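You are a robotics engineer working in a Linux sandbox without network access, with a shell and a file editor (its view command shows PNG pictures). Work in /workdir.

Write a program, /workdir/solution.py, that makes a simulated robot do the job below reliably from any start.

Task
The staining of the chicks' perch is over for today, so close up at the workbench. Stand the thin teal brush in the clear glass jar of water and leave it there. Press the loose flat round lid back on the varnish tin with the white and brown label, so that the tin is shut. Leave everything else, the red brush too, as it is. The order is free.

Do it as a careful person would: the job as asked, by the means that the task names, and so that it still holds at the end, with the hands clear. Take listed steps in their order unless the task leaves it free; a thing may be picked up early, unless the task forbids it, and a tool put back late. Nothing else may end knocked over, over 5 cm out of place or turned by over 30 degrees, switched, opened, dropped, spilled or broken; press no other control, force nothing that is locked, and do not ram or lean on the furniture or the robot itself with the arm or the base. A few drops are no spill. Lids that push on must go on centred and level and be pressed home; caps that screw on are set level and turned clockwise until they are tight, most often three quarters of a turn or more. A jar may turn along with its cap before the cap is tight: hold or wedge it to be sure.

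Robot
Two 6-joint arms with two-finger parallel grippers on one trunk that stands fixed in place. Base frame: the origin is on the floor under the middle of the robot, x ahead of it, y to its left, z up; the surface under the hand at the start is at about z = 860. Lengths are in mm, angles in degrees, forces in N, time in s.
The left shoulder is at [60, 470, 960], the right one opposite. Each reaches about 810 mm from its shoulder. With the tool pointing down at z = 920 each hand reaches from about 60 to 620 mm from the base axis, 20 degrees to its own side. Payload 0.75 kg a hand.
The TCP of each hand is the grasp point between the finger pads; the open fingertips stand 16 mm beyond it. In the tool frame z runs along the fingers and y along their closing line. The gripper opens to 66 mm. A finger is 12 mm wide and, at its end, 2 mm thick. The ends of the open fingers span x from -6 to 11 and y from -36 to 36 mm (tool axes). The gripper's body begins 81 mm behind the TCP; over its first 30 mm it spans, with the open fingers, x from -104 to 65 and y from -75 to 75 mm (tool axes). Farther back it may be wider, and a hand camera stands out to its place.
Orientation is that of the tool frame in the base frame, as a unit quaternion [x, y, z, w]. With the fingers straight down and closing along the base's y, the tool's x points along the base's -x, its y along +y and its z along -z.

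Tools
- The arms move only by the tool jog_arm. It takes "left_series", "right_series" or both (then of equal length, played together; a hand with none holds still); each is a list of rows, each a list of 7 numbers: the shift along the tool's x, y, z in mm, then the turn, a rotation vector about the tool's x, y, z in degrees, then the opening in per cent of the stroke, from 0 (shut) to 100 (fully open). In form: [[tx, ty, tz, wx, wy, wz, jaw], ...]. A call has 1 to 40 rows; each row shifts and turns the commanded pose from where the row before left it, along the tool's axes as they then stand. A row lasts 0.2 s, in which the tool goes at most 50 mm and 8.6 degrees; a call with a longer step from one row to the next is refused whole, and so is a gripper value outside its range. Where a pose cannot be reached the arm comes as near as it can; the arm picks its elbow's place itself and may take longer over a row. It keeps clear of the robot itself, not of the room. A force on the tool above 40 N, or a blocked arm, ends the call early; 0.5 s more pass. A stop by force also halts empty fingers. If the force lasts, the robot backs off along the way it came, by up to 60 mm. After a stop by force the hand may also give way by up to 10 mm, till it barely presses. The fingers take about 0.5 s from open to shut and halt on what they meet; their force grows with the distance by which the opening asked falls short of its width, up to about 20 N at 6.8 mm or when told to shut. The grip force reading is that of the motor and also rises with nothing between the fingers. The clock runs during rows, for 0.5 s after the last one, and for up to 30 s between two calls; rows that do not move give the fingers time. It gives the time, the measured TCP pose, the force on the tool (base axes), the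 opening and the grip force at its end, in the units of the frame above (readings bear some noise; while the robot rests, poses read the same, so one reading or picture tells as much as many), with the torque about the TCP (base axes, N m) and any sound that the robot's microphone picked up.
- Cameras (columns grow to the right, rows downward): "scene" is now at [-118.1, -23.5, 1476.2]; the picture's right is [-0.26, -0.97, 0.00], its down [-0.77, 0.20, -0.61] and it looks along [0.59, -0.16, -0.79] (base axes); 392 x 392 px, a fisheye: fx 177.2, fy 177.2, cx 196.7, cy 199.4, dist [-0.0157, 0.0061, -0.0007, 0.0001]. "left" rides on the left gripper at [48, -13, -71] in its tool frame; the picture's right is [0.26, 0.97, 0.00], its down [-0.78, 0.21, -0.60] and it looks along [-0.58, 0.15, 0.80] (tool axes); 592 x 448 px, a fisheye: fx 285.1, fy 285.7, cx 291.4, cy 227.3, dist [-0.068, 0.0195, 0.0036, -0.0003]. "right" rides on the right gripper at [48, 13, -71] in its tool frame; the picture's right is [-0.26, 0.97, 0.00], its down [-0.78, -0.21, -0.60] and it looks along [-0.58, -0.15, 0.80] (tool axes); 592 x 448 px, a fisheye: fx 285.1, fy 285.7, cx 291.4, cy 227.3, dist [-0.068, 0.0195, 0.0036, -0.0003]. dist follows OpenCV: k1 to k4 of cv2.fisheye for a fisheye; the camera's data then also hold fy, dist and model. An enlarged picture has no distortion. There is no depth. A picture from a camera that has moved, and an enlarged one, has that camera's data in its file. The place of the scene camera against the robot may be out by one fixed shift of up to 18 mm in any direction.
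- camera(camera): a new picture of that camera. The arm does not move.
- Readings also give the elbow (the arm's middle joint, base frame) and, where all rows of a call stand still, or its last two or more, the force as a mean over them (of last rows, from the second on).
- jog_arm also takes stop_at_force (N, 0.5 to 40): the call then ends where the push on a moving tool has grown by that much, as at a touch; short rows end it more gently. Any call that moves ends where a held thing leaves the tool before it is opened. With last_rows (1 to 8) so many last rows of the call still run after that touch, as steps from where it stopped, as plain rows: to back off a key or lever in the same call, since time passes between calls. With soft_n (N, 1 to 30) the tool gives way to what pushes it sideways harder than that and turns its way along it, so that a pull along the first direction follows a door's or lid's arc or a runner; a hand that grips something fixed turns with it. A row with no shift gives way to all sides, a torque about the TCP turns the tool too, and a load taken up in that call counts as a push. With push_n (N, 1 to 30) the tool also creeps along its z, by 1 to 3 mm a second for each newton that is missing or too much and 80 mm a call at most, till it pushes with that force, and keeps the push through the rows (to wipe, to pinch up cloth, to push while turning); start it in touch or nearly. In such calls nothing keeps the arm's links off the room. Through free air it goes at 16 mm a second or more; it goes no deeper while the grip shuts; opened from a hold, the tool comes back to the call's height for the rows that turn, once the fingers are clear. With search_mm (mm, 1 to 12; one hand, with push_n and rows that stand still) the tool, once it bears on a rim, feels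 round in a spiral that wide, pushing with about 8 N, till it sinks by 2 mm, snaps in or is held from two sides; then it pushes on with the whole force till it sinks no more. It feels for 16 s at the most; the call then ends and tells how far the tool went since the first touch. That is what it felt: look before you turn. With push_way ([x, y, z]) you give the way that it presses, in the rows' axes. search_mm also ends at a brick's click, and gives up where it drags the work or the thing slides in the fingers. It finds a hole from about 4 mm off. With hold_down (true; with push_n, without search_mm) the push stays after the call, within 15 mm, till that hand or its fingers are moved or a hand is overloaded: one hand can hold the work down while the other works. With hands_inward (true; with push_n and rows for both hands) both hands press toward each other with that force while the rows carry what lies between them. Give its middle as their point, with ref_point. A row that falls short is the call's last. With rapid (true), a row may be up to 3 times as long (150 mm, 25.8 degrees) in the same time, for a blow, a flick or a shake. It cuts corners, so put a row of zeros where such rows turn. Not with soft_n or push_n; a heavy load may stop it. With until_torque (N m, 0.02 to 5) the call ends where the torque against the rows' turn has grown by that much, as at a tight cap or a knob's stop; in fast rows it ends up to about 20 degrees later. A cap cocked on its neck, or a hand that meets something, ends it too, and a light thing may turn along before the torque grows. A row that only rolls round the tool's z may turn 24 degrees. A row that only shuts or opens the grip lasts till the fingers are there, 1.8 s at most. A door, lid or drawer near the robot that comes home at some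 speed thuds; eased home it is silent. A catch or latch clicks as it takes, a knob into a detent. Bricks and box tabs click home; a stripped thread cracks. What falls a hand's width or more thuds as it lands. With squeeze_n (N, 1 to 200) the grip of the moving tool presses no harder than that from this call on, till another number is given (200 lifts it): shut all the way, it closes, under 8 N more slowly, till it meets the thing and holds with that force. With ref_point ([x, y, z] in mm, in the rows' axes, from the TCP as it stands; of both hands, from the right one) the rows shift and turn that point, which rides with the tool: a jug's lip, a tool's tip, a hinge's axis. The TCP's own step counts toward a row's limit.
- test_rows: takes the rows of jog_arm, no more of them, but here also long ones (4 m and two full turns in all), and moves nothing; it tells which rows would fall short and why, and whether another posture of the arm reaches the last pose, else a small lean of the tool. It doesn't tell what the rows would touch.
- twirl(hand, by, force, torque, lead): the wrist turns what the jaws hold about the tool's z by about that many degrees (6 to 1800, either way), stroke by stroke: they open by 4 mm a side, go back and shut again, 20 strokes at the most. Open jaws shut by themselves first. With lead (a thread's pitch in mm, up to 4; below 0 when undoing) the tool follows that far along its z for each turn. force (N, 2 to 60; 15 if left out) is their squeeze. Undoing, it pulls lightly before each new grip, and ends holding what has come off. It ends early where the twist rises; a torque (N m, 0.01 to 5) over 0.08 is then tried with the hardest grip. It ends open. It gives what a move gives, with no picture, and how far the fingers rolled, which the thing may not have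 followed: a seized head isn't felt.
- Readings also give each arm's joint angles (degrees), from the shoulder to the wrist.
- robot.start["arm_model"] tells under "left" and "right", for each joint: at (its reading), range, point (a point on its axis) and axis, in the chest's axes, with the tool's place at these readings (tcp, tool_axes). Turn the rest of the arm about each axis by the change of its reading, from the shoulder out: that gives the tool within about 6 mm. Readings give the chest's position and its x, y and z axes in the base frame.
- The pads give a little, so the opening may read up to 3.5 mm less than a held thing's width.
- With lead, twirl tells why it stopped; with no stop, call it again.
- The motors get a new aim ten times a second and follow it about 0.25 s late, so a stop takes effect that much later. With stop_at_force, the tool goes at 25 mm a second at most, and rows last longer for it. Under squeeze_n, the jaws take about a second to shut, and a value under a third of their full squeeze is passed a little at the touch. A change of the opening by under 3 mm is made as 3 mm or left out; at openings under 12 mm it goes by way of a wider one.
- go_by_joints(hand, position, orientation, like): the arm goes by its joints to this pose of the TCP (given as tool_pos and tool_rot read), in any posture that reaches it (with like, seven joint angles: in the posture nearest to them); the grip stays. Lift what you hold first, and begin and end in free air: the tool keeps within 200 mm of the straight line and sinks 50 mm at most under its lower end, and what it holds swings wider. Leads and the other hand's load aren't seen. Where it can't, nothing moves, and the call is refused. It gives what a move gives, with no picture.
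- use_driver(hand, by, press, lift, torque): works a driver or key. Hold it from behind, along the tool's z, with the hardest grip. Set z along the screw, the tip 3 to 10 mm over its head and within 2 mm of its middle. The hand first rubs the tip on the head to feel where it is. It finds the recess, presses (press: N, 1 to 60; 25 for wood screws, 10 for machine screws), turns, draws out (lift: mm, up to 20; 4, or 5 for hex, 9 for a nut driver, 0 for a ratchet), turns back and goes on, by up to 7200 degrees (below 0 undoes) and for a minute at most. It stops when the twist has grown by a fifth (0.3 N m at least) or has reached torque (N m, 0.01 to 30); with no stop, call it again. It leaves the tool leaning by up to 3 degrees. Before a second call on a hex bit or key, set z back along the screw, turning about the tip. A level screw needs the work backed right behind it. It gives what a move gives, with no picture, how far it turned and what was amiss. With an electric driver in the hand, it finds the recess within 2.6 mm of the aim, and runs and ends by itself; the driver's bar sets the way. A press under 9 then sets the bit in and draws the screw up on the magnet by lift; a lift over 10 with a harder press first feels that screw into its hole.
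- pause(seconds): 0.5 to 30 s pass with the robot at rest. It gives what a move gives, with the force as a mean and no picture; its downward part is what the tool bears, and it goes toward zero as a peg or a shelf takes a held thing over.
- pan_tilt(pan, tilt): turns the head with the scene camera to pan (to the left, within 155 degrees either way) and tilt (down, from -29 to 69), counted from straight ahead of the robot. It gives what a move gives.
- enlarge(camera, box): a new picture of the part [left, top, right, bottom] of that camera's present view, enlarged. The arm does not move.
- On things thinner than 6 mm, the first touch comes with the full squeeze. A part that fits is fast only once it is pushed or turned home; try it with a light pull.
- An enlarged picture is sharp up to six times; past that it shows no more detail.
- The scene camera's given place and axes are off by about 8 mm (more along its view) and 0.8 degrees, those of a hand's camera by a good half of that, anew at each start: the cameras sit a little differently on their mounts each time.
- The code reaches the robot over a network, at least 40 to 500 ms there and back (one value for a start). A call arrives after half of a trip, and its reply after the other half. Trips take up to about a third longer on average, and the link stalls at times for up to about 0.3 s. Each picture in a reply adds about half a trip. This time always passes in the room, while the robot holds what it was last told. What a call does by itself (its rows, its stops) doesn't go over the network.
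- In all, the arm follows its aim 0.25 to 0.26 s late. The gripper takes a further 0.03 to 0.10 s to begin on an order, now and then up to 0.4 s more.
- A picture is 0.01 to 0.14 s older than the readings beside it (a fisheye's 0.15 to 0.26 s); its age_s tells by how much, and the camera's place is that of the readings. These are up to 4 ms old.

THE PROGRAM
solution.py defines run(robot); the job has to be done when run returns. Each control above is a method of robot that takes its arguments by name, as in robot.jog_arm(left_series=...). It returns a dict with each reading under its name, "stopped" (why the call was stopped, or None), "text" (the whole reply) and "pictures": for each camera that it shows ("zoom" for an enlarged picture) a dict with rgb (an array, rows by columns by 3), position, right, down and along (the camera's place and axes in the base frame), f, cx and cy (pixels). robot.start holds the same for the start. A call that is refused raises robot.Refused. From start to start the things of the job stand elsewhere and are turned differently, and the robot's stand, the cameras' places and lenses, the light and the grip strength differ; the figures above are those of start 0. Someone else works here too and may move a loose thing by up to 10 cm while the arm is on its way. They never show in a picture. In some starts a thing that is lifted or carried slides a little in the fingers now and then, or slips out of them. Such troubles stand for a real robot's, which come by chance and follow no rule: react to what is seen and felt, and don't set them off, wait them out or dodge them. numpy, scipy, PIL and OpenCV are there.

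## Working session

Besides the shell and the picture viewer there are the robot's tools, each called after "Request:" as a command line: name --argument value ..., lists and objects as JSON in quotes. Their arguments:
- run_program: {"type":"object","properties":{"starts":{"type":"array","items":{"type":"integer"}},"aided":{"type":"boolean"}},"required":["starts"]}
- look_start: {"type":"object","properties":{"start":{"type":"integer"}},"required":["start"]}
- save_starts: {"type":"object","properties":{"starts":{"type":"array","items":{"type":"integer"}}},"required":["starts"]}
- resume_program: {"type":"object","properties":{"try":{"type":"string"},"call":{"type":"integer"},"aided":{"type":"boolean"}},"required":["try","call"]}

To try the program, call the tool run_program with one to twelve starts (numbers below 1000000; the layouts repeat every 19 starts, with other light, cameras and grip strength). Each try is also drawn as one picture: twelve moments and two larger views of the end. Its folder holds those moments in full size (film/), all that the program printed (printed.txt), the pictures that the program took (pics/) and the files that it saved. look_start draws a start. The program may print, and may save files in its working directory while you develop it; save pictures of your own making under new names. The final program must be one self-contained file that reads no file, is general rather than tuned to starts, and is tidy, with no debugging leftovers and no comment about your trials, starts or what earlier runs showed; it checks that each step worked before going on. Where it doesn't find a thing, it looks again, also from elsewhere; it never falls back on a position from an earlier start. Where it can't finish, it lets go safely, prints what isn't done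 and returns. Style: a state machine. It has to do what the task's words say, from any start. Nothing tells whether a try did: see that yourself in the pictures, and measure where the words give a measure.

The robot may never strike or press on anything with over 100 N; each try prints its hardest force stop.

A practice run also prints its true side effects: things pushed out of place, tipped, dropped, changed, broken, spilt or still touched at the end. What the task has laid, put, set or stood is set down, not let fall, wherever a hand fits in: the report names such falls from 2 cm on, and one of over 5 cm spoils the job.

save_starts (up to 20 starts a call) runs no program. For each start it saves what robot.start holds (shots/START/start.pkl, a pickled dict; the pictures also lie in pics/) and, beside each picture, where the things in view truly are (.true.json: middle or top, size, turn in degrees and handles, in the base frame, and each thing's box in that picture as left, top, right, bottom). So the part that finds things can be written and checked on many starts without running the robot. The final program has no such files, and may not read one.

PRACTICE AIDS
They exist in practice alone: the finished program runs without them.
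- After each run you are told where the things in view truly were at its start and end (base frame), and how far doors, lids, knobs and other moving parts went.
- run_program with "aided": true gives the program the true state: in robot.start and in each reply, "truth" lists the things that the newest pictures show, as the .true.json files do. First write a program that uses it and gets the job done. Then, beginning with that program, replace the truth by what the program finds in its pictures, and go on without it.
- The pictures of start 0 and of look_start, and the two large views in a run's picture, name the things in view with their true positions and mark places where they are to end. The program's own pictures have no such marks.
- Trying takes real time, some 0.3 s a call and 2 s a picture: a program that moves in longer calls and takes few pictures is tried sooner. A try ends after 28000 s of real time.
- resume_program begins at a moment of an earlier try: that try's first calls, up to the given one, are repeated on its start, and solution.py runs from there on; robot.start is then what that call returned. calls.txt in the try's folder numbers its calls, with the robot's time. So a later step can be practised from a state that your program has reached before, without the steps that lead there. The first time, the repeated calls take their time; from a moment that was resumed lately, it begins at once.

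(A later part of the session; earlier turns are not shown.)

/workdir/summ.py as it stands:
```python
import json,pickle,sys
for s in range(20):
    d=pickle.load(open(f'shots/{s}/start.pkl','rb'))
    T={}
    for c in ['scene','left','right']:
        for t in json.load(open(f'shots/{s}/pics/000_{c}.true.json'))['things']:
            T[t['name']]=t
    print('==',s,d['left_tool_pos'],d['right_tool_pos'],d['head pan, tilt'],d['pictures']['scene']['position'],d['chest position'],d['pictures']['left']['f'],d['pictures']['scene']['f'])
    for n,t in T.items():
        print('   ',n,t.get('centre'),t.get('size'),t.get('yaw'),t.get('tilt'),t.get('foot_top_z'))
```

View /workdir/v/a.png

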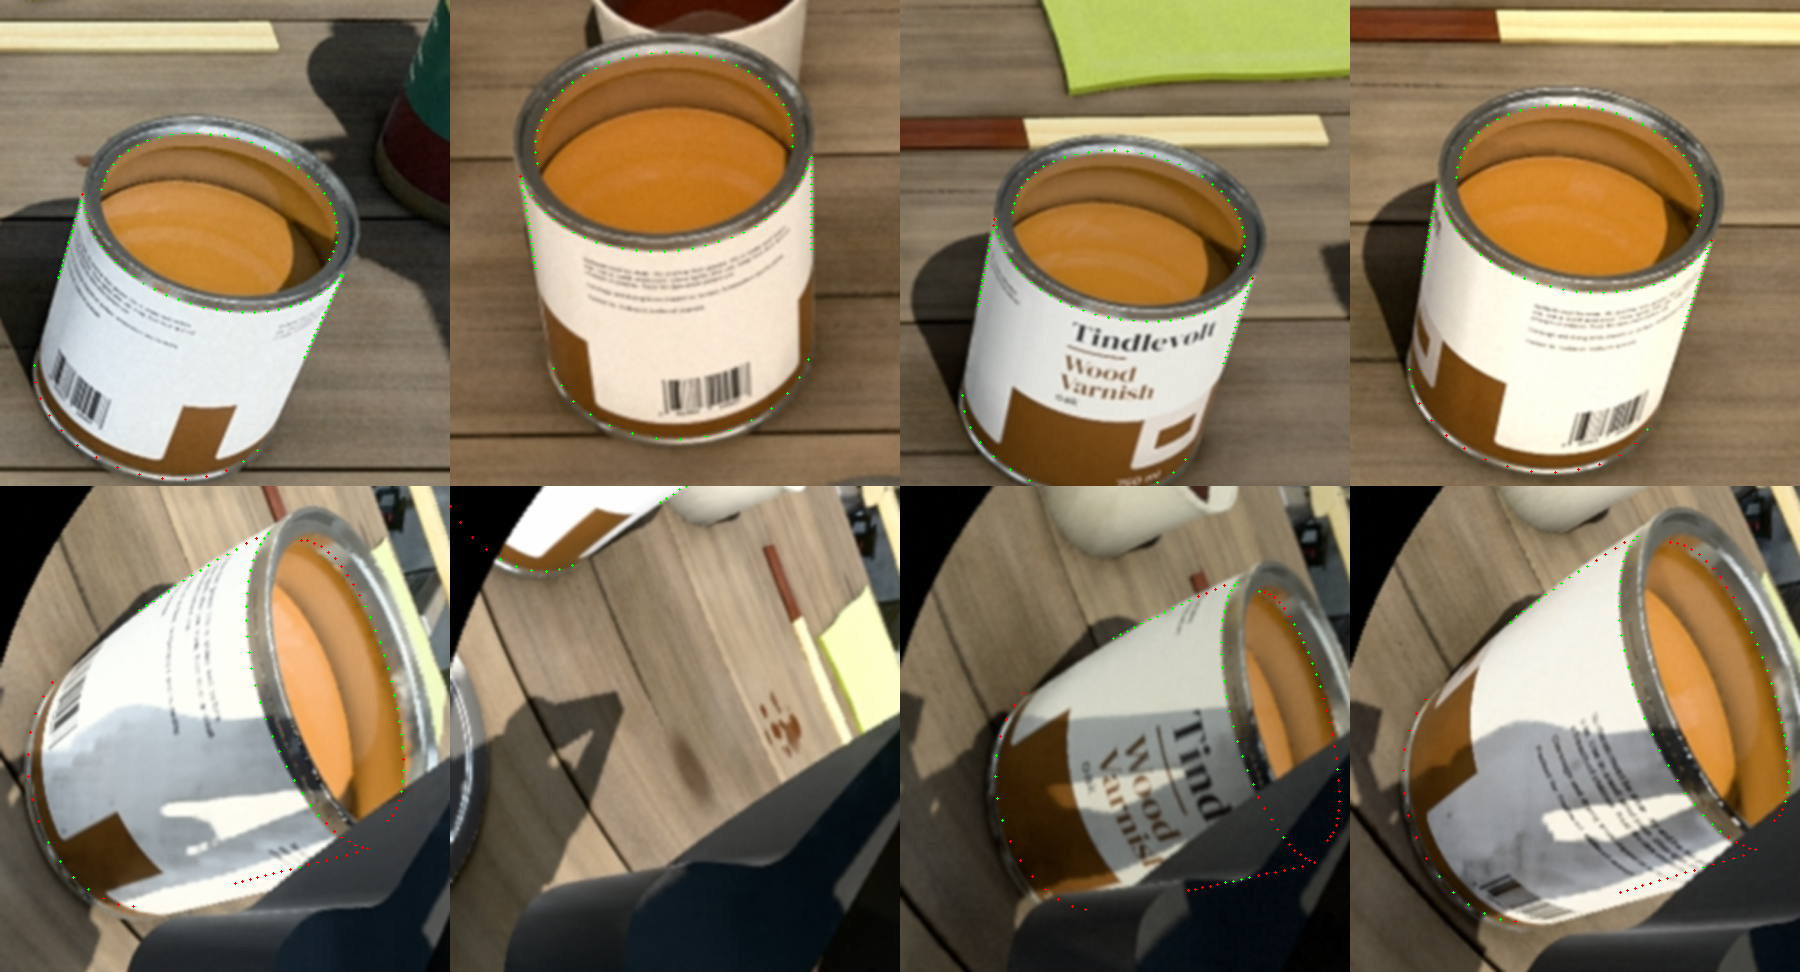

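```bash
cd /workdir && ls && cat src/a_head.py src/b_view.py src/c_find.py
```

```text
dev
mont.py
pics
runs
shots
solution.py
src
start0
summ.py
t1.py
t2.py
tile.py
v
"""Close up at the workbench: stand the teal brush in the water jar and shut the varnish tin.

The brush is taken by its handle, turned bristles down and lowered into the jar.
The lid is wider than the grip, so it is slid over the bench's edge, pinched there,
laid on the tin, slid to the middle of the rim and pressed until it snaps.
Lengths are in mm and angles in degrees, in the robot's base frame.
"""
from collections import namedtuple

import cv2
import numpy as np
from scipy.optimize import least_squares
from scipy.spatial.transform import Rotation

BENCH = 860.0
UP = np.array([0.0, 0.0, 1.0])
AHEAD = np.array([1.0, 0.0, 0.0])

LID_RADIUS, LID_HEIGHT = 49.5, 3.5
DAB_RADIUS, DAB_HEIGHT = 16.2, 2.0          # the varnish dab in the middle of the lid
TIN_RADIUS, TIN_HEIGHT = 53.0, 117.0
JAR_RADIUS, JAR_HEIGHT, JAR_FLOOR, WATER_HEIGHT = 41.0, 110.0, 8.0, 66.0
BRUSH_LENGTH, HANDLE_LENGTH, BRUSH_RADIUS = 199.0, 130.0, 5.0
FINGERTIP = np.array([3.5, 0.0, 16.0])      # the middle of the fingers' ends, in the tool frame


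# ---------------------------------------------------------------- geometry

def turn(axis, degrees):
    """Rotation matrix about the x, y or z axis."""
    c, s = np.cos(np.radians(degrees)), np.sin(np.radians(degrees))
    return np.array({'x': [[1, 0, 0], [0, c, -s], [0, s, c]],
                     'y': [[c, 0, s], [0, 1, 0], [-s, 0, c]],
                     'z': [[c, -s, 0], [s, c, 0], [0, 0, 1]]}[axis], float)


def turn_by(vector):
    return Rotation.from_rotvec(vector, degrees=True).as_matrix()


def turn_vector(matrix):
    return Rotation.from_matrix(matrix).as_rotvec(degrees=True)


def unit(v):
    return v / (np.linalg.norm(v, axis=-1, keepdims=True) + 1e-12)


def flat(v):
    return np.asarray(v, float) * [1, 1, 0]


def at_height(point, z):
    return np.array([point[0], point[1], z], float)


def heading(v):
    return float(np.degrees(np.arctan2(v[1], v[0])))


def spokes(degrees):
    """Level unit vectors with these headings."""
    a = np.radians(degrees)
    return np.stack([np.cos(a), np.sin(a), np.zeros_like(a)], -1)


def wrap(degrees):
    return (degrees + 180.0) % 360.0 - 180.0


# ---------------------------------------------------------------- pictures

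# Channels are weights on the logarithms of red, green and blue.
SHADE = (1 / 3, 1 / 3, 1 / 3)
WHITENESS = (0.0, 0.0, 1.0)
WARMTH = (1.0, 0.0, -1.0)                   # high on varnish, middling on wood, none on metal
COOLNESS = (-1.0, 0.0, 1.0)
TEAL = (-1.0, 0.5, 0.5)

Outline = namedtuple('Outline', 'points along falls channel')


class View:
    """A picture with the place, axes and lens of its camera."""

    def __init__(self, picture):
        self.rgb = cv2.GaussianBlur(np.asarray(picture['rgb'], np.float32), (0, 0), 0.7) + 12.0
        self.position = np.array(picture['position'], float)
        self.axes = np.column_stack([picture[k] for k in ('right', 'down', 'along')]).astype(float)
        self.focal = np.array([picture['f'], picture.get('fy', picture['f'])], float)
        self.middle = np.array([picture['cx'], picture['cy']], float)
        self.fisheye = picture['dist'] if picture.get('model') == 'fisheye' else None
        self.size = np.array(self.rgb.shape[1::-1])

    def project(self, points):
        local = (np.asarray(points, float) - self.position) @ self.axes
        if self.fisheye is None:
            gain = 1.0 / np.maximum(local[..., 2], 1e-3)
        else:
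            radius = np.hypot(local[..., 0], local[..., 1]) + 1e-9
            angle = np.arctan2(radius, local[..., 2])
            gain = angle * np.polyval([*self.fisheye[::-1], 1.0], angle ** 2) / radius
        return self.middle + self.focal * local[..., :2] * gain[..., None]

    def on_plane(self, pixels, z):
        """Where pixels of an enlarged picture lie on the level plane at height z."""
        xy = (np.asarray(pixels, float) - self.middle) / self.focal
        rays = np.concatenate([xy, np.ones_like(xy[..., :1])], -1) @ self.axes.T
        return self.position + rays * ((z - self.position[2]) / rays[..., 2:])

    def shows(self, pixels):
        return np.all((pixels >= 1) & (pixels <= self.size - 2), -1)

    def read(self, image, points):
        """Values of an image of this view at a 2-D array of points; NaN outside it."""
        return lookup(image, self.project(points))

    def channel(self, weights):
        return np.log(self.rgb) @ np.asarray(weights, np.float32)


def lookup(image, pixels):
    pixels = np.clip(pixels, -10, 10000).astype(np.float32)
    return cv2.remap(np.asarray(image, np.float32), pixels[..., 0], pixels[..., 1], cv2.INTER_LINEAR,
                     borderMode=cv2.BORDER_CONSTANT, borderValue=(np.nan,) * 4)


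def circle(centre, radius, degrees, channel, toward=None):
    """Outline of a level circle; the channel falls outward, or else toward the given way."""
    outward = spokes(degrees)
    falls = outward if toward is None else np.tile(toward, (len(degrees), 1))
    return Outline(centre + radius * outward, spokes(degrees + 90), falls, np.tile(channel, (len(degrees), 1)))


def segment(start, end, toward, count, channel):
    start, end = np.asarray(start, float), np.asarray(end, float)
    points = start + np.outer((np.arange(count) + 0.5) / count, end - start)
    return Outline(points, *(np.tile(np.asarray(v, float), (count, 1)) for v in (unit(end - start), toward, channel)))


def joined(outlines):
    return Outline(*(np.concatenate(arrays) for arrays in zip(*outlines)))


def placed(outline, position, axes):
    return Outline(position + outline.points @ axes.T, outline.along @ axes.T, outline.falls @ axes.T, outline.channel)


def leaning(tilt):
    return turn('x', tilt[0]) @ turn('y', tilt[1])


def picture_normals(view, outline):
    pixels = view.project(outline.points)
    normals = unit(view.project(outline.points + 0.1 * outline.along) - pixels)[:, ::-1] * [1, -1]
    way = view.project(outline.points + 0.1 * outline.falls) - pixels
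    return pixels, normals * np.sign(np.sum(normals * way, 1))[:, None]


def fit_outline(view, model, guess, spread, reaches, contrast):
    """Move a model until its outline lies on the picture's edges.

    model(x) gives the outline, spread is the doubt about each entry of the guess and
    reaches are the search widths in pixels, one for each round. Returns x and, for each
    point of the outline, whether an edge bears it out.
    """
    x = guess = np.asarray(guess, float)
    for reach in reaches:
        outline = model(x)
        pixels, normals = picture_normals(view, outline)
        steps = np.arange(-np.ceil(reach) - 2, np.ceil(reach) + 2.01, 0.5)
        colours = lookup(view.rgb, pixels[:, None] + steps[None, :, None] * normals[:, None])
        colours = np.log(colours) if reach > 4 else colours / colours.mean(1, keepdims=True)
        profile = np.einsum('nsc,nc->ns', colours, outline.channel)
        fall = np.nan_to_num(profile[:, :-6] - profile[:, 6:])
        steps = steps[3:-3]
        best = 1 + np.argmax((fall * (1 - 0.4 * (steps / steps[-1]) ** 2))[:, 1:-1], 1)
        before, peak, after = (fall[np.arange(len(fall)), best + k] for k in (-1, 0, 1))
        fine = np.clip((after - before) / (2 * np.maximum(2 * peak - before - after, 1e-6)), -1, 1)
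        edges = pixels + (steps[best] + 0.5 * fine)[:, None] * normals
        seen = peak > contrast

        def misses(y):
            return np.sum((view.project(model(y).points) - edges) * normals, 1)

        x = least_squares(lambda y: np.r_[misses(y)[seen], (y - guess) / spread], x,
                          loss='cauchy', f_scale=max(0.6, reach / 6), max_nfev=25).x
    return x, seen & (np.abs(misses(x)) < 1.5)


def best_shift(view, outline, shifts, gap, cap):
    """The shift that lays the outline on the most edges, judged gap pixels to either side."""
    normals = gap * picture_normals(view, outline)[1]
    pixels = view.project(outline.points + shifts[:, None])
    colours = np.log(cv2.GaussianBlur(view.rgb, (0, 0), gap / 3))
    fall = np.einsum('snc,nc->sn', lookup(colours, pixels - normals) - lookup(colours, pixels + normals),
                     outline.channel)
    return shifts[np.argmax(np.clip(np.nan_to_num(fall), -cap / 3, cap).mean(1))]


def lattice(*ranges):
    """All points of a grid, given (start, stop, step) for each axis."""
    axes = [np.arange(start, stop + 1e-6, step) for start, stop, step in ranges]
    return np.stack(np.meshgrid(*axes, indexing='ij'), -1).reshape(-1, len(ranges))


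# ---------------------------------------------------------------- finding things

def blobs(mask, least):
    """Pixel lists of the connected parts of a mask, the largest first."""
    _, labels, stats, _ = cv2.connectedComponentsWithStats(mask.astype(np.uint8))
    areas = stats[:, cv2.CC_STAT_AREA]
    large = [k for k in np.argsort(-areas) if k and areas[k] >= least]
    return [np.argwhere(labels == k)[:, ::-1] for k in large[:15]]


def find_mount_error(view, position, axes, width):
    """Shift of a hand camera against its given place, in tool axes, from the open fingertips."""
    parts = []
    for side in (-1, 1):
        y = side * width / 2
        parts += [segment([5, y, 0], [-5, y, 0], [0, 0, -1], 12, SHADE),
                  segment([5, y + side * 1.4, 0], [10.2, y + side * 7.8, -20], [-1, 0, 0], 16, SHADE),
                  segment([-5, y, 0], [-10.4, y, -20], [1, 0, 0], 16, SHADE)]
    tips = joined(parts)

    def model(shift):
        return placed(tips, position + axes @ (FINGERTIP - shift), axes)

    shifts = lattice((-15, 15, 1), (-15, 15, 1), (-15, 15, 2.5)) @ view.axes.T
    guess = -best_shift(view, model(np.zeros(3)), shifts, 4, 0.3) @ axes
    shift, held = fit_outline(view, model, guess, 10.0, (6, 3), 0.1)
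    return shift if held.mean() > 0.6 and held.reshape(2, -1).mean(1).min() > 0.4 else None


def fit_dab(view, guess, tilt=(0.0, 0.0)):
    """Middle and tilt of the lid's dab from its outline, or None if there is no such dab."""
    degrees = np.arange(0.0, 360.0, 6.0)

    def ring(x, radius=DAB_RADIUS):
        return placed(circle(np.zeros(3), radius, degrees, WARMTH), x[:3], leaning(x[3:]))

    reach = 0.3 * DAB_RADIUS * view.focal[0] / np.linalg.norm(guess - view.position)
    x, held = fit_outline(view, ring, [*guess, *tilt], np.array([30, 30, 30, 3, 3]), (reach, reach / 2, 3), 0.2)
    warmth = view.read(view.channel(WARMTH), np.stack([ring(x, radius).points for radius in (10, 24, 30, 36)]))
    if held.mean() < 0.5 or np.mean(warmth[0] > 0.4) < 0.5 or np.mean(warmth[1:] < 0.35) < 0.6:
        return None
    return (x[:3], x[3:]) if np.linalg.norm(x[3:] - tilt) < 12 else None


def find_dabs(view, z):
    """Round orange dabs on bare metal that lie about level at about the height z."""
    red, green = view.rgb[..., 0], view.rgb[..., 1]
    orange = (view.channel(WARMTH) > 0.7) & (red > 1.15 * green) & (red < 2.0 * green)
    found = []
    for blob in blobs(cv2.morphologyEx(orange.astype(np.uint8), cv2.MORPH_OPEN, np.ones((5, 5))), 60):
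        (x, y), radius = cv2.minEnclosingCircle(view.on_plane(blob, z)[:, :2].astype(np.float32))
        if 0.65 < radius / DAB_RADIUS < 1.5:
            found.append(fit_dab(view, np.array([x, y, z])))
    return [dab for dab in found if dab is not None]


SH = dict(rb=52.0, zl=-7.0, ri=45.5, zi=-5.0, zb=-112.0)
def tin_outline(view, top, opened):
    """The tin's edges as seen from this camera, about the middle of its rim."""
    toward = view.position - top
    facing = heading(toward)
    half = np.degrees(np.arccos(min(0.9, TIN_RADIUS / np.linalg.norm(flat(toward)))))
    front = facing + np.linspace(-0.9, 0.9, 30) * half
    parts = [circle(SH['zl'] * UP, SH['rb'], front, WHITENESS, UP)]
    for side in (-1, 1):
        out = spokes(facing + side * half)
        parts.append(segment(SH['rb'] * out - 12 * UP, SH['rb'] * out - 64 * UP, out, 15, WHITENESS))
    parts.append(circle(SH['zb'] * UP, SH['rb'], front[::2], WARMTH, -UP))
    if opened:
        parts.append(circle(SH['zi'] * UP, SH['ri'], facing + np.linspace(80, 280, 30), WARMTH))
    return joined(parts)


def fit_tin(view, guess, doubt, lean, opened):
    """Middle of the tin's rim and its tilt, or None if the tin is not within doubt of the guess."""
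    pixel = np.linalg.norm(guess - view.position) / view.focal[0]
    step = max(1.5, doubt / 12)
    shifts = lattice((-doubt, doubt, step), (-doubt, doubt, step), (-doubt, doubt, doubt / 4)) @ view.axes.T
    x = np.r_[guess, 0, 0]
    x[:3] += best_shift(view, placed(tin_outline(view, guess, opened), guess, np.eye(3)), shifts, 2.2 / pixel, 0.5)
    for reaches in ((3.5 / pixel, 2 / pixel), (3, 2)):
        outline = tin_outline(view, x[:3], opened)
        x, held = fit_outline(view, lambda y: placed(outline, y[:3], leaning(y[3:])), x,
                              np.array([20, 20, 20, lean, lean]), reaches, 0.12)
    return x, held
```

```bash
cd /workdir && cat dev/base.py dev/lib.py && ls dev runs && cat tile.py
```

```text
import numpy as np, cv2, pickle, time
from scipy.spatial.transform import Rotation as Rot
np.set_printoptions(precision=1, suppress=True, linewidth=200)
DOWN = np.array([[-1., 0, 0], [0, 1, 0], [0, 0, -1]])
def rot(axis, deg):
    a = np.array(axis, float); return Rot.from_rotvec(a / np.linalg.norm(a) * np.radians(deg)).as_matrix()
def Rz(d): return rot([0, 0, 1], d)
def Ry(d): return rot([0, 1, 0], d)
def Rx(d): return rot([1, 0, 0], d)
class Bot:
    def __init__(s, robot):
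        s.r = robot; s.last = robot.start; s.n = 0
        s.cmd = {h: s.pose(h) for h in ('left', 'right')}
        s.jaw = {h: 100. for h in ('left', 'right')}
        s.log = []
    def pose(s, h):
        return np.array(s.last[h + '_tool_pos'], float), Rot.from_quat(s.last[h + '_tool_rot']).as_matrix()
    def rows(s, h, p, R, jaw, n):
        p0, R0 = s.cmd[h]
        w = Rot.from_matrix(R0.T @ R).as_rotvec() / n
        out = []; Rk = R0
        for k in range(n):
            out.append([*map(float, Rk.T @ (p - p0) / n), *map(float, np.degrees(w)), float(jaw)])
            Rk = Rk @ Rot.from_rotvec(w).as_matrix()
        return out
    def need(s, h, p, R, step, turn):
        p0, R0 = s.cmd[h]
        return int(max(1, np.ceil(np.linalg.norm(p - p0) / step), np.ceil(np.degrees(Rot.from_matrix(R0.T @ R).magnitude()) / turn)))
    def move2(s, goals, step=30, turn=8, still=0, say=True, **kw):
        G = {}
        for h, (p, R, jaw) in goals.items():
            G[h] = (s.cmd[h][0] if p is None else np.array(p, float), s.cmd[h][1] if R is None else R, s.jaw[h] if jaw is None else jaw)
        n = min(40 - still, max(s.need(h, p, R, step, turn) for h, (p, R, j) in G.items()))
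        a = {h + '_series': s.rows(h, p, R, j, n) + [[0, 0, 0, 0, 0, 0, float(j)]] * still for h, (p, R, j) in G.items()}
        s.last = s.r.jog_arm(**a, **kw)
        for h, (p, R, j) in G.items():
            s.cmd[h] = (p, R); s.jaw[h] = j
            if say: s.say(h)
        return s.last
    def say(s, h):
        p, R = s.cmd[h]; q, Q = s.pose(h)
        print(h, 't', s.last['clock'], 'cmd', p, 'err', q - p, 'rot', Rot.from_matrix(Q @ R.T).as_rotvec(degrees=True), 'F', s.last[h + '_ft_force'], 'w', s.last[h + '_width'], s.last[h + '_grasp_force'], s.last['stopped'])
    def move(s, h, p=None, R=None, jaw=None, **kw):
        return s.move2({h: (p, R, jaw)}, **kw)
    def pic(s, cam, tag='', box=None):
        r = s.r.camera(camera=cam) if box is None else s.r.enlarge(camera=cam, box=[int(v) for v in box])
        P = r['pictures'][cam if box is None else 'zoom']
        s.n += 1
        pickle.dump(dict(P=P, last={k: v for k, v in s.last.items() if k != 'pictures'}, truth=r.get('truth')), open(f'p{s.n:02d}_{cam}_{tag}.pkl', 'wb'))
        return P
def project(P, X):
    d = np.atleast_2d(X) - P['position']
    c = np.stack([d @ P['right'], d @ P['down'], d @ P['along']], -1)
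    if P.get('model') == 'fisheye':
        r = np.hypot(c[:, 0], c[:, 1]) + 1e-9; t = np.arctan2(r, c[:, 2]); k = P['dist']
        g = t * (1 + k[0] * t**2 + k[1] * t**4 + k[2] * t**6 + k[3] * t**8) / r
    else: g = 1 / c[:, 2]
    return np.stack([P['cx'] + P['f'] * g * c[:, 0], P['cy'] + P.get('fy', P['f']) * g * c[:, 1]], -1)
def boxat(P, X, half):
    u, v = project(P, X)[0]; H, W = P['rgb'].shape[:2]
    u = np.clip(u, half, W - half); v = np.clip(v, half, H - half)
    return [u - half, v - half, u + half, v + half]
def things(r):
    t = r.get('truth')
    if isinstance(t, dict): t = t.get('things', t)
    return {a['name']: a for a in t}
def tool(az, pitch, roll=0):
    """az: heading of fingers; pitch: 90 = straight down"""
    return Rz(az) @ Ry(pitch - 90) @ DOWN @ Rz(roll)
SIDE = {'left': -1, 'right': 1}
LIM = np.array([[-175, 175], [-104, 70], [2, 178], [-175, 175], [-105, 126], [-175, 175.]])
def shoulder(h): return np.array([60, -470. * SIDE[h], 960])
def fk(h, q):
    s = SIDE[h]
    R = Rz(s * q[0]) @ Ry(q[1]); e = shoulder(h) + R @ [59.55, 0, 300]
    R = R @ Ry(q[2]); w = e + R @ [0, 0, 300]
    R = R @ Rz(s * q[3]) @ Ry(q[4]) @ Rz(s * q[5])
    return w + 200 * R[:, 2], R, e, w
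def wrap(a): return (a + 180) % 360 - 180
def ik(h, p, R, flip=False):
    s = SIDE[h]; w = p - 200 * R[:, 2] - shoulder(h); L = np.linalg.norm(w); U = np.hypot(59.55, 300)
    if L > U + 299: return None
    az = np.degrees(np.arctan2(w[1], w[0])); off = np.degrees(np.arctan2(59.55, 300))
    q1 = np.degrees(np.arccos(w[2] / L) - np.arccos((U * U + L * L - 9e4) / (2 * U * L))) - off
    q2 = 180 - np.degrees(np.arccos((U * U + 9e4 - L * L) / (600 * U))) + off
    M = (Rz(az) @ Ry(q1 + q2)).T @ R
    a, b, c = np.degrees([np.arctan2(M[1, 2], M[0, 2]), np.arccos(np.clip(M[2, 2], -1, 1)), np.arctan2(M[2, 1], -M[2, 0])])
    if flip: a, b, c = wrap(a + 180), -b, wrap(c + 180)
    return np.array([s * az, q1, q2, s * a, b, s * c])
def joints(r, h): return np.delete(r[h + '_joint angles'], 2)
def rays(P, uv):
    uv = np.atleast_2d(uv).astype(float)
    x = (uv[:, 0] - P['cx']) / P['f']; y = (uv[:, 1] - P['cy']) / P.get('fy', P['f']); z = np.ones_like(x)
    if P.get('model') == 'fisheye':
        r = np.hypot(x, y) + 1e-9; t = r.copy(); k = P['dist']
        for _ in range(12): t = r / (1 + k[0] * t**2 + k[1] * t**4 + k[2] * t**6 + k[3] * t**8)
        x, y, z = x * np.sin(t) / r, y * np.sin(t) / r, np.cos(t)
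    d = np.outer(x, P['right']) + np.outer(y, P['down']) + np.outer(z, P['along'])
    return d / np.linalg.norm(d, axis=1, keepdims=True)
def onplane(P, uv, z):
    d = rays(P, uv); return P['position'] + d * ((z - P['position'][2]) / d[:, 2])[:, None]
def follow(b, h, poses, jaw=None, **kw):
    jaw = b.jaw[h] if jaw is None else jaw
    rows = []; p0, R0 = b.cmd[h]
    for p, R in poses:
        rows.append([*map(float, R0.T @ (p - p0)), *map(float, Rot.from_matrix(R0.T @ R).as_rotvec(degrees=True)), float(jaw)]); p0, R0 = p, R
    for k in range(0, len(rows), 40):
        b.last = b.r.jog_arm(**{h + '_series': rows[k:k + 40]}, **kw)
        if b.last['stopped']: print('STOP', b.last['stopped'])
    b.cmd[h] = (p0, R0); b.jaw[h] = jaw
    return b.last
def glide(b, h, p, R, flip=False, jaw=None):
    q0 = ik(h, *b.cmd[h], flip=joints(b.last, h)[4] < 0); q1 = ik(h, np.array(p, float), R, flip)
    for n in range(2, 120):
        P = [fk(h, q0 + (q1 - q0) * k / n)[:2] for k in range(n + 1)]
        if all(np.linalg.norm(a[0] - c[0]) < 45 and np.degrees(Rot.from_matrix(a[1].T @ c[1]).magnitude()) < 8.3 for a, c in zip(P, P[1:])): break
    return follow(b, h, P[1:], jaw)
def sample(P, X, im=None):
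    uv = project(P, X.reshape(-1, 3)).astype(np.float32).reshape(X.shape[:-1] + (2,))
    return cv2.remap(P['rgb'] if im is None else im, uv[..., 0], uv[..., 1], cv2.INTER_CUBIC)
def ortho(P, c, half, res):
    a = np.arange(half, -half, -res)
    X = np.stack(np.meshgrid(c[0] + a, c[1] + a, [c[2]], indexing='ij'), -1)[:, :, 0]
    return sample(P, X)
def load(f): return pickle.load(open(f, 'rb'))['P']
def intool(d, h):
    """picture with its camera data in the tool frame"""
    P = dict(d['P']); L = d['last']; R = Rot.from_quat(L[h + '_tool_rot']).as_matrix()
    P['position'] = R.T @ (P['position'] - L[h + '_tool_pos'])
    for k in ('right', 'down', 'along'): P[k] = R.T @ P[k]
    return P
import glob,pickle,sys
src=''.join(open(f).read() for f in sorted(glob.glob('/workdir/src/*.py')))
open('/tmp/sol.py','w').write(src)
sys.path.insert(0,'/tmp')
from sol import *
np.set_printoptions(precision=1,suppress=True,linewidth=220)
def get(run,pat):
    f=glob.glob(f'/workdir/runs/{run}/p*_{pat}.pkl')
    if not f: return None
    d=pickle.load(open(f[0],'rb')); d['v']=View(d['P']); d['T']={t['name']:t for t in d['truth'] or []}
    return d
def pose(d,h): return np.array(d['last'][h+'_tool_pos']),Rotation.from_quat(d['last'][h+'_tool_rot']).as_matrix()
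RUNS=['007_start0']+[f'012_start{k}' for k in list(range(1,11))+[15,17]]
import json
def truth(run):
    s=int(run.split('start')[1])%19; T={}
    for c in ('scene','left','right'):
        for t in json.load(open(f'/workdir/shots/{s}/pics/000_{c}.true.json'))['things']: T[t['name']]=t
    return T
dev:
base.py
e1.py
e2.py
e3.py
e4.py
e5.py
e6.py
e7.py
gt.py
lib.py

runs:
002_start1
003_start0
004_start0
005_start0
006_start0
007_start0
008_start0
009_start0
010_start0
011_start0
012_start1
012_start10
012_start15
012_start17
012_start2
012_start3
012_start4
012_start5
012_start6
012_start7
012_start8
012_start9
import sys,cv2,numpy as np,pickle,os
out=sys.argv[1]; cols=int(sys.argv[2]); H=int(sys.argv[3]); ims=[]
for f in sys.argv[4:]:
    im=pickle.load(open(f,'rb'))['P']['rgb'][:,:,::-1] if f.endswith('pkl') else cv2.imread(f)
    s=H/im.shape[0]; im=cv2.resize(im,None,fx=s,fy=s,interpolation=cv2.INTER_AREA if s<1 else cv2.INTER_CUBIC)
    cv2.putText(im,os.path.basename(f)[:-4],(3,14),0,.45,(0,255,255),1); ims.append(im)
W=max(i.shape[1] for i in ims); R=-(-len(ims)//cols)
o=np.zeros((R*H,cols*W,3),np.uint8)
for k,i in enumerate(ims): o[k//cols*H:k//cols*H+i.shape[0],k%cols*W:k%cols*W+i.shape[1]]=i[:H]
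cv2.imwrite(out,o)
```

```bash
cd /workdir && cat dev/e4.py dev/e5.py dev/e6.py dev/e7.py; python summ.py | head -40; ls runs/012_start1; nproc
```

```text
def run(robot):
    b = Bot(robot)
    T = things(robot.start)
    lid = np.array(T['lid']['centre']); tin = np.array(T['wood varnish tin']['centre'])
    jar = np.array(T['water jar']['centre']); br = np.array(T['teal brush']['centre'])
    b.move2({'left': ([300, 470, 1160], DOWN, 100), 'right': ([300, -470, 1160], DOWN, 100)}, step=45, say=False)
    b.last = robot.pan_tilt(pan=0, tilt=50)
    robot.pause(seconds=0.5)
    S = b.pic('scene')
    for y in (-250, 30, 310): b.pic('scene', f't{y}', boxat(S, [380, y, 880], 52))
    for n, X in (('lid', lid - [40, 0, 0]), ('tin', tin), ('jar', jar), ('br', br)): b.pic('scene', n, boxat(S, X, 30))
    b.move('left', jar + [0, 0, 240], DOWN, step=45, say=False); b.move('left', jar + [0, 0, 150], DOWN, still=2, say=False)
    b.pic('left', 'jar'); b.pic('left', 'jarz', [140, 0, 440, 300])
    b.move('left', jar + [0, 0, 240], DOWN, step=45, say=False)
    yaw = T['teal brush']['yaw']; d = Rz(yaw)[:, 0]
    R = tool(yaw + 180, 90); g = br - 45 * d
    q = ik('left', g + [0, 0, 150], R)
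    if q is not None and abs(q[5]) < 170:
        b.last = robot.go_by_joints(hand='left', position=list(g + [0, 0, 150]), orientation=list(Rot.from_matrix(R).as_quat()), like=list(np.insert(q, 2, 0)))
        b.cmd['left'] = (g + [0, 0, 150], R); b.move('left', say=False)
        b.pic('left', 'br'); b.pic('left', 'brz', [140, 0, 440, 300]); b.pic('scene', 'lhand', boxat(S, g + [0, 0, 130], 30))
        b.move('left', g + [0, 0, 170], say=False)
    glide(b, 'left', [300, 470, 1160], DOWN)
    h = 'right'
    def shots(tag):
        b.move(h, say=False); b.pic(h, tag); b.pic(h, tag + 'z', [140, 0, 440, 300]); b.pic('scene', 'r' + tag, boxat(S, b.pose(h)[0], 30))
    b.move(h, tin + [0, 0, 200], DOWN, step=45, say=False)
    b.move(h, tin + [0, 0, 130], DOWN, say=False); shots('tin')
    b.move(h, lid + [0, 0, 200], DOWN, say=False)
    b.move(h, lid + [-10, 0, 90], DOWN, say=False); shots('lid')
    b.move(h, lid + [-50, 0, 200], DOWN, say=False)
    glide(b, h, lid + [-110, 0, 180], tool(0, 30, 90))
    b.move(h, lid + [-90, 0, 65], tool(0, 30, 90), jaw=50, say=False); shots('pinch')
    R = b.cmd[h][1]
    print(robot.test_rows(right_series=[[*(R.T @ [-40, 0, -5]), 0, 0, 0, 50]] + [[*(R.T @ [0, 0, -10]), 0, 0, 0, 50]] * 12)['text'][:50])
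    b.move(h, lid + [-90, 0, 200], tool(0, 0, 90), say=False)
    b.move(h, tin + [-75, 0, 145], say=False)
    b.move(h, tin + [-75, 0, 90], jaw=5, say=False); shots('place')
def run(robot):
    b = Bot(robot)
    T = things(robot.start)
    lid = np.array(T['lid']['centre']); tin = np.array(T['wood varnish tin']['centre'])
    h = 'right'; edge = lid[0] - 90
    b.last = robot.pan_tilt(pan=0, tilt=50)
    S = b.pic('scene')
    def tell(tag, pics=True):
        T = things(b.last)
        print('  ', tag, [(T[n]['centre'], T[n]['tilt'], T[n]['foot_top_z']) for n in ('lid', 'wood varnish tin') if n in T], b.last.get('sound'))
        if pics: b.pic(h, tag); b.pic('scene', tag, boxat(S, T['lid']['centre'], 30))
        return np.array(T['lid']['centre'])
    b.move(h, lid + [15, 0, 45], DOWN, jaw=0, say=False)
    b.move(h, lid + [15, 0, 10], step=4, still=1)
    b.move(h, [edge + 20 + 15, lid[1], lid[2] + 10], step=5, still=1)
    lid = tell('dragged')
    b.move(h, b.pose(h)[0] + [0, 0, 30], step=6, say=False)
    b.move(h, lid + [40, 0, 180], say=False)
    glide(b, h, lid + [-90, 0, 150], tool(0, 30, 90), jaw=50)
    lid = tell('clear', False)
    b.move(h, lid + [-90, 0, 12], still=2)
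    tell('before')
    b.move(h, lid + [-48, 0, 9], step=5, still=2)
    tell('around')
    b.move(h, lid + [-48, 0, 18], jaw=0, still=2)
    tell('shut')
    b.move(h, lid + [-48, 0, 90], step=10)
    tell('lifted')
    b.move(h, lid + [-48, 0, 170], tool(0, 3, 90))
    b.move(h, tin + [-78, 0, 100], step=20)
    tell('above')
def run(robot):
    robot.start.update(robot.pause(seconds=0.5))
    b = Bot(robot)
    T = things(robot.start)
    lid = np.array(T['lid']['centre']); tin = np.array(T['wood varnish tin']['centre'])
    h = 'right'
    b.cmd[h] = (np.array([330., -257, 1018]), tool(0, 3, 90)); b.jaw[h] = 0
    S = b.pic('scene')
    def tell(tag, pics=True):
        T = things(b.last)
        print('  ', tag, [(T[n]['centre'], T[n]['tilt'], T[n]['foot_top_z']) for n in ('lid', 'wood varnish tin') if n in T], [l for l in b.last['text'].split('\n') if not l.startswith(('left', 'right', 'chest', 'head', 'clock'))])
        if pics: b.pic(h, tag); b.pic('scene', tag, boxat(S, T['lid']['centre'], 30))
        return np.array(T['lid']['centre'])
    b.move(h, [327, -257, 980], step=4, still=2)
    tell('down')
    b.move(h, jaw=30, still=4)
    tell('open')
    b.move(h, [280, -257, 980], step=6)
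    lid = tell('back', False)
    b.move(h, [280, -257, 1100], say=False)
    glide(b, h, tin + [-60, 0, 180], DOWN, jaw=60)
    b.move(h, lid + [-65, 0, 50], say=False)
    tell('over')
    b.move(h, lid + [-65, 0, 9], step=5, still=2)
    tell('beside')
    for dx in (-62, -57, -55):
        b.move(h, [tin[0] + dx, tin[1], lid[2] + 9], step=3, still=2)
        lid = tell('push')
    b.move(h, [tin[0] - 68, tin[1], lid[2] + 9], step=5, say=False)
    b.move(h, [tin[0] - 68, tin[1], lid[2] + 50], say=False)
    b.move(h, [tin[0], tin[1], lid[2] + 50], say=False)
    tell('top')
    for dz in (16, 10, 4, -2, -8):
        b.move(h, [tin[0], tin[1], lid[2] + dz], step=3, still=2)
        tell('press', False)
    b.move(h, [tin[0], tin[1], lid[2] + 70], say=False)
    tell('end')
    print(things(b.last)['lid'])
def run(robot):
    robot.start.update(robot.pause(seconds=0.5))
    b = Bot(robot)
    T = things(robot.start)
    lid = np.array(T['lid']['centre']); tin = np.array(T['wood varnish tin']['centre'])
    h = 'right'
    b.cmd[h] = (np.array([408., -257, 1049]), DOWN); b.jaw[h] = 60
    S = b.pic('scene')
    def tell(tag, pics=True):
        T = things(b.last); l, t = T['lid'], T['wood varnish tin']
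        off = np.array(l['centre']) - t['centre']
        print(tag, off, l['tilt'], l['foot_top_z'], b.pose(h)[0], b.last['right_ft_force'][2], [l for l in b.last['text'].split('\n') if not l.startswith(('left', 'right', 'chest', 'head', 'clock'))])
        if pics: b.pic(h, tag); b.pic('scene', tag, boxat(S, T['lid']['centre'], 30))
        return off
    c = np.array([lid[0] + 3, lid[1], 992.])
    b.move(h, c + [0, 0, 20], say=False)
    b.move(h, c, step=3, still=2, say=False)
    off = tell('touch')
    for k in range(14):
        d = -off * [1, 1, 0]; n = np.linalg.norm(d)
        if n > 0: c = c + d / n * 1.5
        b.move(h, c, still=2, say=False); tell('drag', False)
        b.move(h, c - [0, 0, 18], step=3, still=2, say=False); off = tell('press', False)
        b.move(h, c, step=5, say=False)
        if off[2] < 60 or n == 0: break
    tell('done')
    b.move(h, c + [0, 0, 60], say=False)
    tell('end')
    print(things(b.last)['lid'])
== 0 [300.0, 470.4, 1157.9] [298.8, -190.6, 1156.8] [-14.8, 52.5] [-118.1  -23.5 1476.2] [-0.0, 0.1, 959.9] 285.1 177.2
    teal brush [302.0, 244.0, 865.0] [199.0, 14.0, 10.0] -90.0 0 [860.0, 870.0]
    water jar [415.0, 93.0, 915.0] [82.0, 81.0, 110.0] 65.0 0 [860.0, 970.0]
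    wood varnish tin [408.0, -257.0, 918.0] [106.0, 106.0, 117.0] 91.0 0 [860.0, 977.0]
    lid [290.0, -140.0, 862.0] [105.0, 105.0, 4.0] -90.0 0 [860.0, 863.0]
    short perch rail [535.0, 360.0, 879.0] [620.0, 89.0, 38.0] -89.0 0 [860.0, 898.0]
    stain cup [560.0, -70.0, 896.0] [98.0, 96.0, 72.0] -90.0 0 [860.0, 932.0]
    open stain tin [550.0, -440.0, 918.0] [90.0, 88.0, 116.0] -90.0 0 [860.0, 976.0]
    right bench drawer [416.0, -190.0, 730.0] None None None None
== 1 [283.3, 213.3, 1187.5] [300.3, -470.3, 1158.1] [15.2, 43.6] [-107.6   27.  1491.3] [-0.1, -0.1, 960.0] 285.1 177.2
    teal brush [270.0, 246.0, 865.0] [199.0, 14.0, 10.0] -134.0 0 [860.0, 870.0]
    water jar [423.0, 247.0, 915.0] [82.0, 81.0, 110.0] 178.0 0 [860.0, 970.0]
    wood varnish tin [409.0, 37.0, 918.0] [106.0, 106.0, 117.0] 165.0 0 [860.0, 977.0]
    open stain tin [550.0, -340.0, 918.0] [90.0, 88.0, 116.0] -90.0 0 [860.0, 976.0]
    lid [290.0, -40.0, 862.0] [105.0, 105.0, 4.0] -90.0 0 [860.0, 863.0]
== 2 [277.9, 85.6, 1156.3] [258.1, -132.1, 1156.1] [-4.8, 52.0] [-114.7   -7.8 1477.1] [-0.0, 0.2, 959.8] 285.1 177.2
    teal brush [256.0, 140.0, 865.0] [199.0, 14.0, 10.0] 125.0 0 [860.0, 870.0]
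    water jar [414.0, 111.0, 915.0] [82.0, 81.0, 110.0] -163.0 0 [860.0, 970.0]
    wood varnish tin [457.0, -210.0, 918.0] [106.0, 106.0, 117.0] -73.0 0 [860.0, 977.0]
    lid [290.0, -140.0, 862.0] [105.0, 105.0, 4.0] -90.0 0 [860.0, 863.0]
    stain cup [560.0, -70.0, 896.0] [98.0, 96.0, 72.0] -90.0 0 [860.0, 932.0]
== 3 [279.9, 77.7, 1156.1] [300.5, -188.4, 1157.0] [3.6, 49.2] [-110.8    6.1 1481.7] [-0.2, -0.1, 959.9] 285.1 177.2
    teal brush [276.0, 167.0, 865.0] [199.0, 14.0, 10.0] 94.0 0 [860.0, 870.0]
    water jar [414.0, 99.0, 915.0] [82.0, 81.0, 110.0] -38.0 0 [860.0, 970.0]
    wood varnish tin [424.0, -155.0, 918.0] [106.0, 106.0, 117.0] 174.0 0 [860.0, 977.0]
    lid [290.0, -90.0, 862.0] [105.0, 105.0, 4.0] -90.0 0 [860.0, 863.0]
    stain cup [560.0, -20.0, 896.0] [98.0, 96.0, 72.0] -90.0 0 [860.0, 932.0]
    open stain tin [550.0, -390.0, 918.0] [90.0, 88.0, 116.0] -90.0 0 [860.0, 976.0]
    right bench drawer [416.0, -140.0, 730.0] None None None None
== 4 [277.9, 84.6, 1155.9] [307.4, -176.1, 1156.7] [8.3, 66.6] [-137.7   10.1 1456.2] [0.0, -0.0, 960.0] 285.1 177.2
    teal brush [338.0, 216.0, 865.0] [199.0, 14.0, 10.0] -169.0 0 [860.0, 870.0]
    water jar [408.0, 15.0, 915.0] [82.0, 81.0, 110.0] 55.0 0 [860.0, 970.0]
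    wood varnish tin [431.0, -200.0, 918.0] [106.0, 106.0, 117.0] 11.0 0 [860.0, 977.0]
    lid [290.0, -140.0, 862.0] [105.0, 105.0, 4.0] -90.0 0 [860.0, 863.0]
    stain cup [560.0, -70.0, 896.0] [98.0, 96.0, 72.0] -90.0 0 [860.0, 932.0]
    open stain tin [550.0, -440.0, 918.0] [90.0, 88.0, 116.0] -90.0 0 [860.0, 976.0]
    right bench drawer [416.0, -190.0, 730.0] None None None None
== 5 [301.3, 470.2, 1176.5] [304.7, -181.2, 1179.8] [10.7, 68.4] [-141.2   12.5 1454.1] [-0.0, -0.1, 960.0] 285.1 177.2
    teal brush [265.0, 128.0, 865.0] [199.0, 14.0, 10.0] -112.0 0 [860.0, 870.0]
    water jar [410.0, 153.0, 915.0] [82.0, 81.0, 110.0] 66.0 0 [860.0, 970.0]
calls.txt
film
film.png
p01_scene_.pkl
p02_scene_t-250.pkl
p03_scene_t30.pkl
p04_scene_t310.pkl
p05_scene_lid.pkl
p06_scene_tin.pkl
p07_scene_jar.pkl
p08_scene_br.pkl
p09_left_jar.pkl
p10_left_jarz.pkl
p11_left_br.pkl
p12_left_brz.pkl
p13_scene_lhand.pkl
p14_right_tin.pkl
p15_right_tinz.pkl
p16_scene_rtin.pkl
p17_right_lid.pkl
p18_right_lidz.pkl
p19_scene_rlid.pkl
p20_right_pinch.pkl
p21_right_pinchz.pkl
p22_scene_rpinch.pkl
p23_right_place.pkl
p24_right_placez.pkl
p25_scene_rplace.pkl
pics
printed.txt
solution.py
2
```

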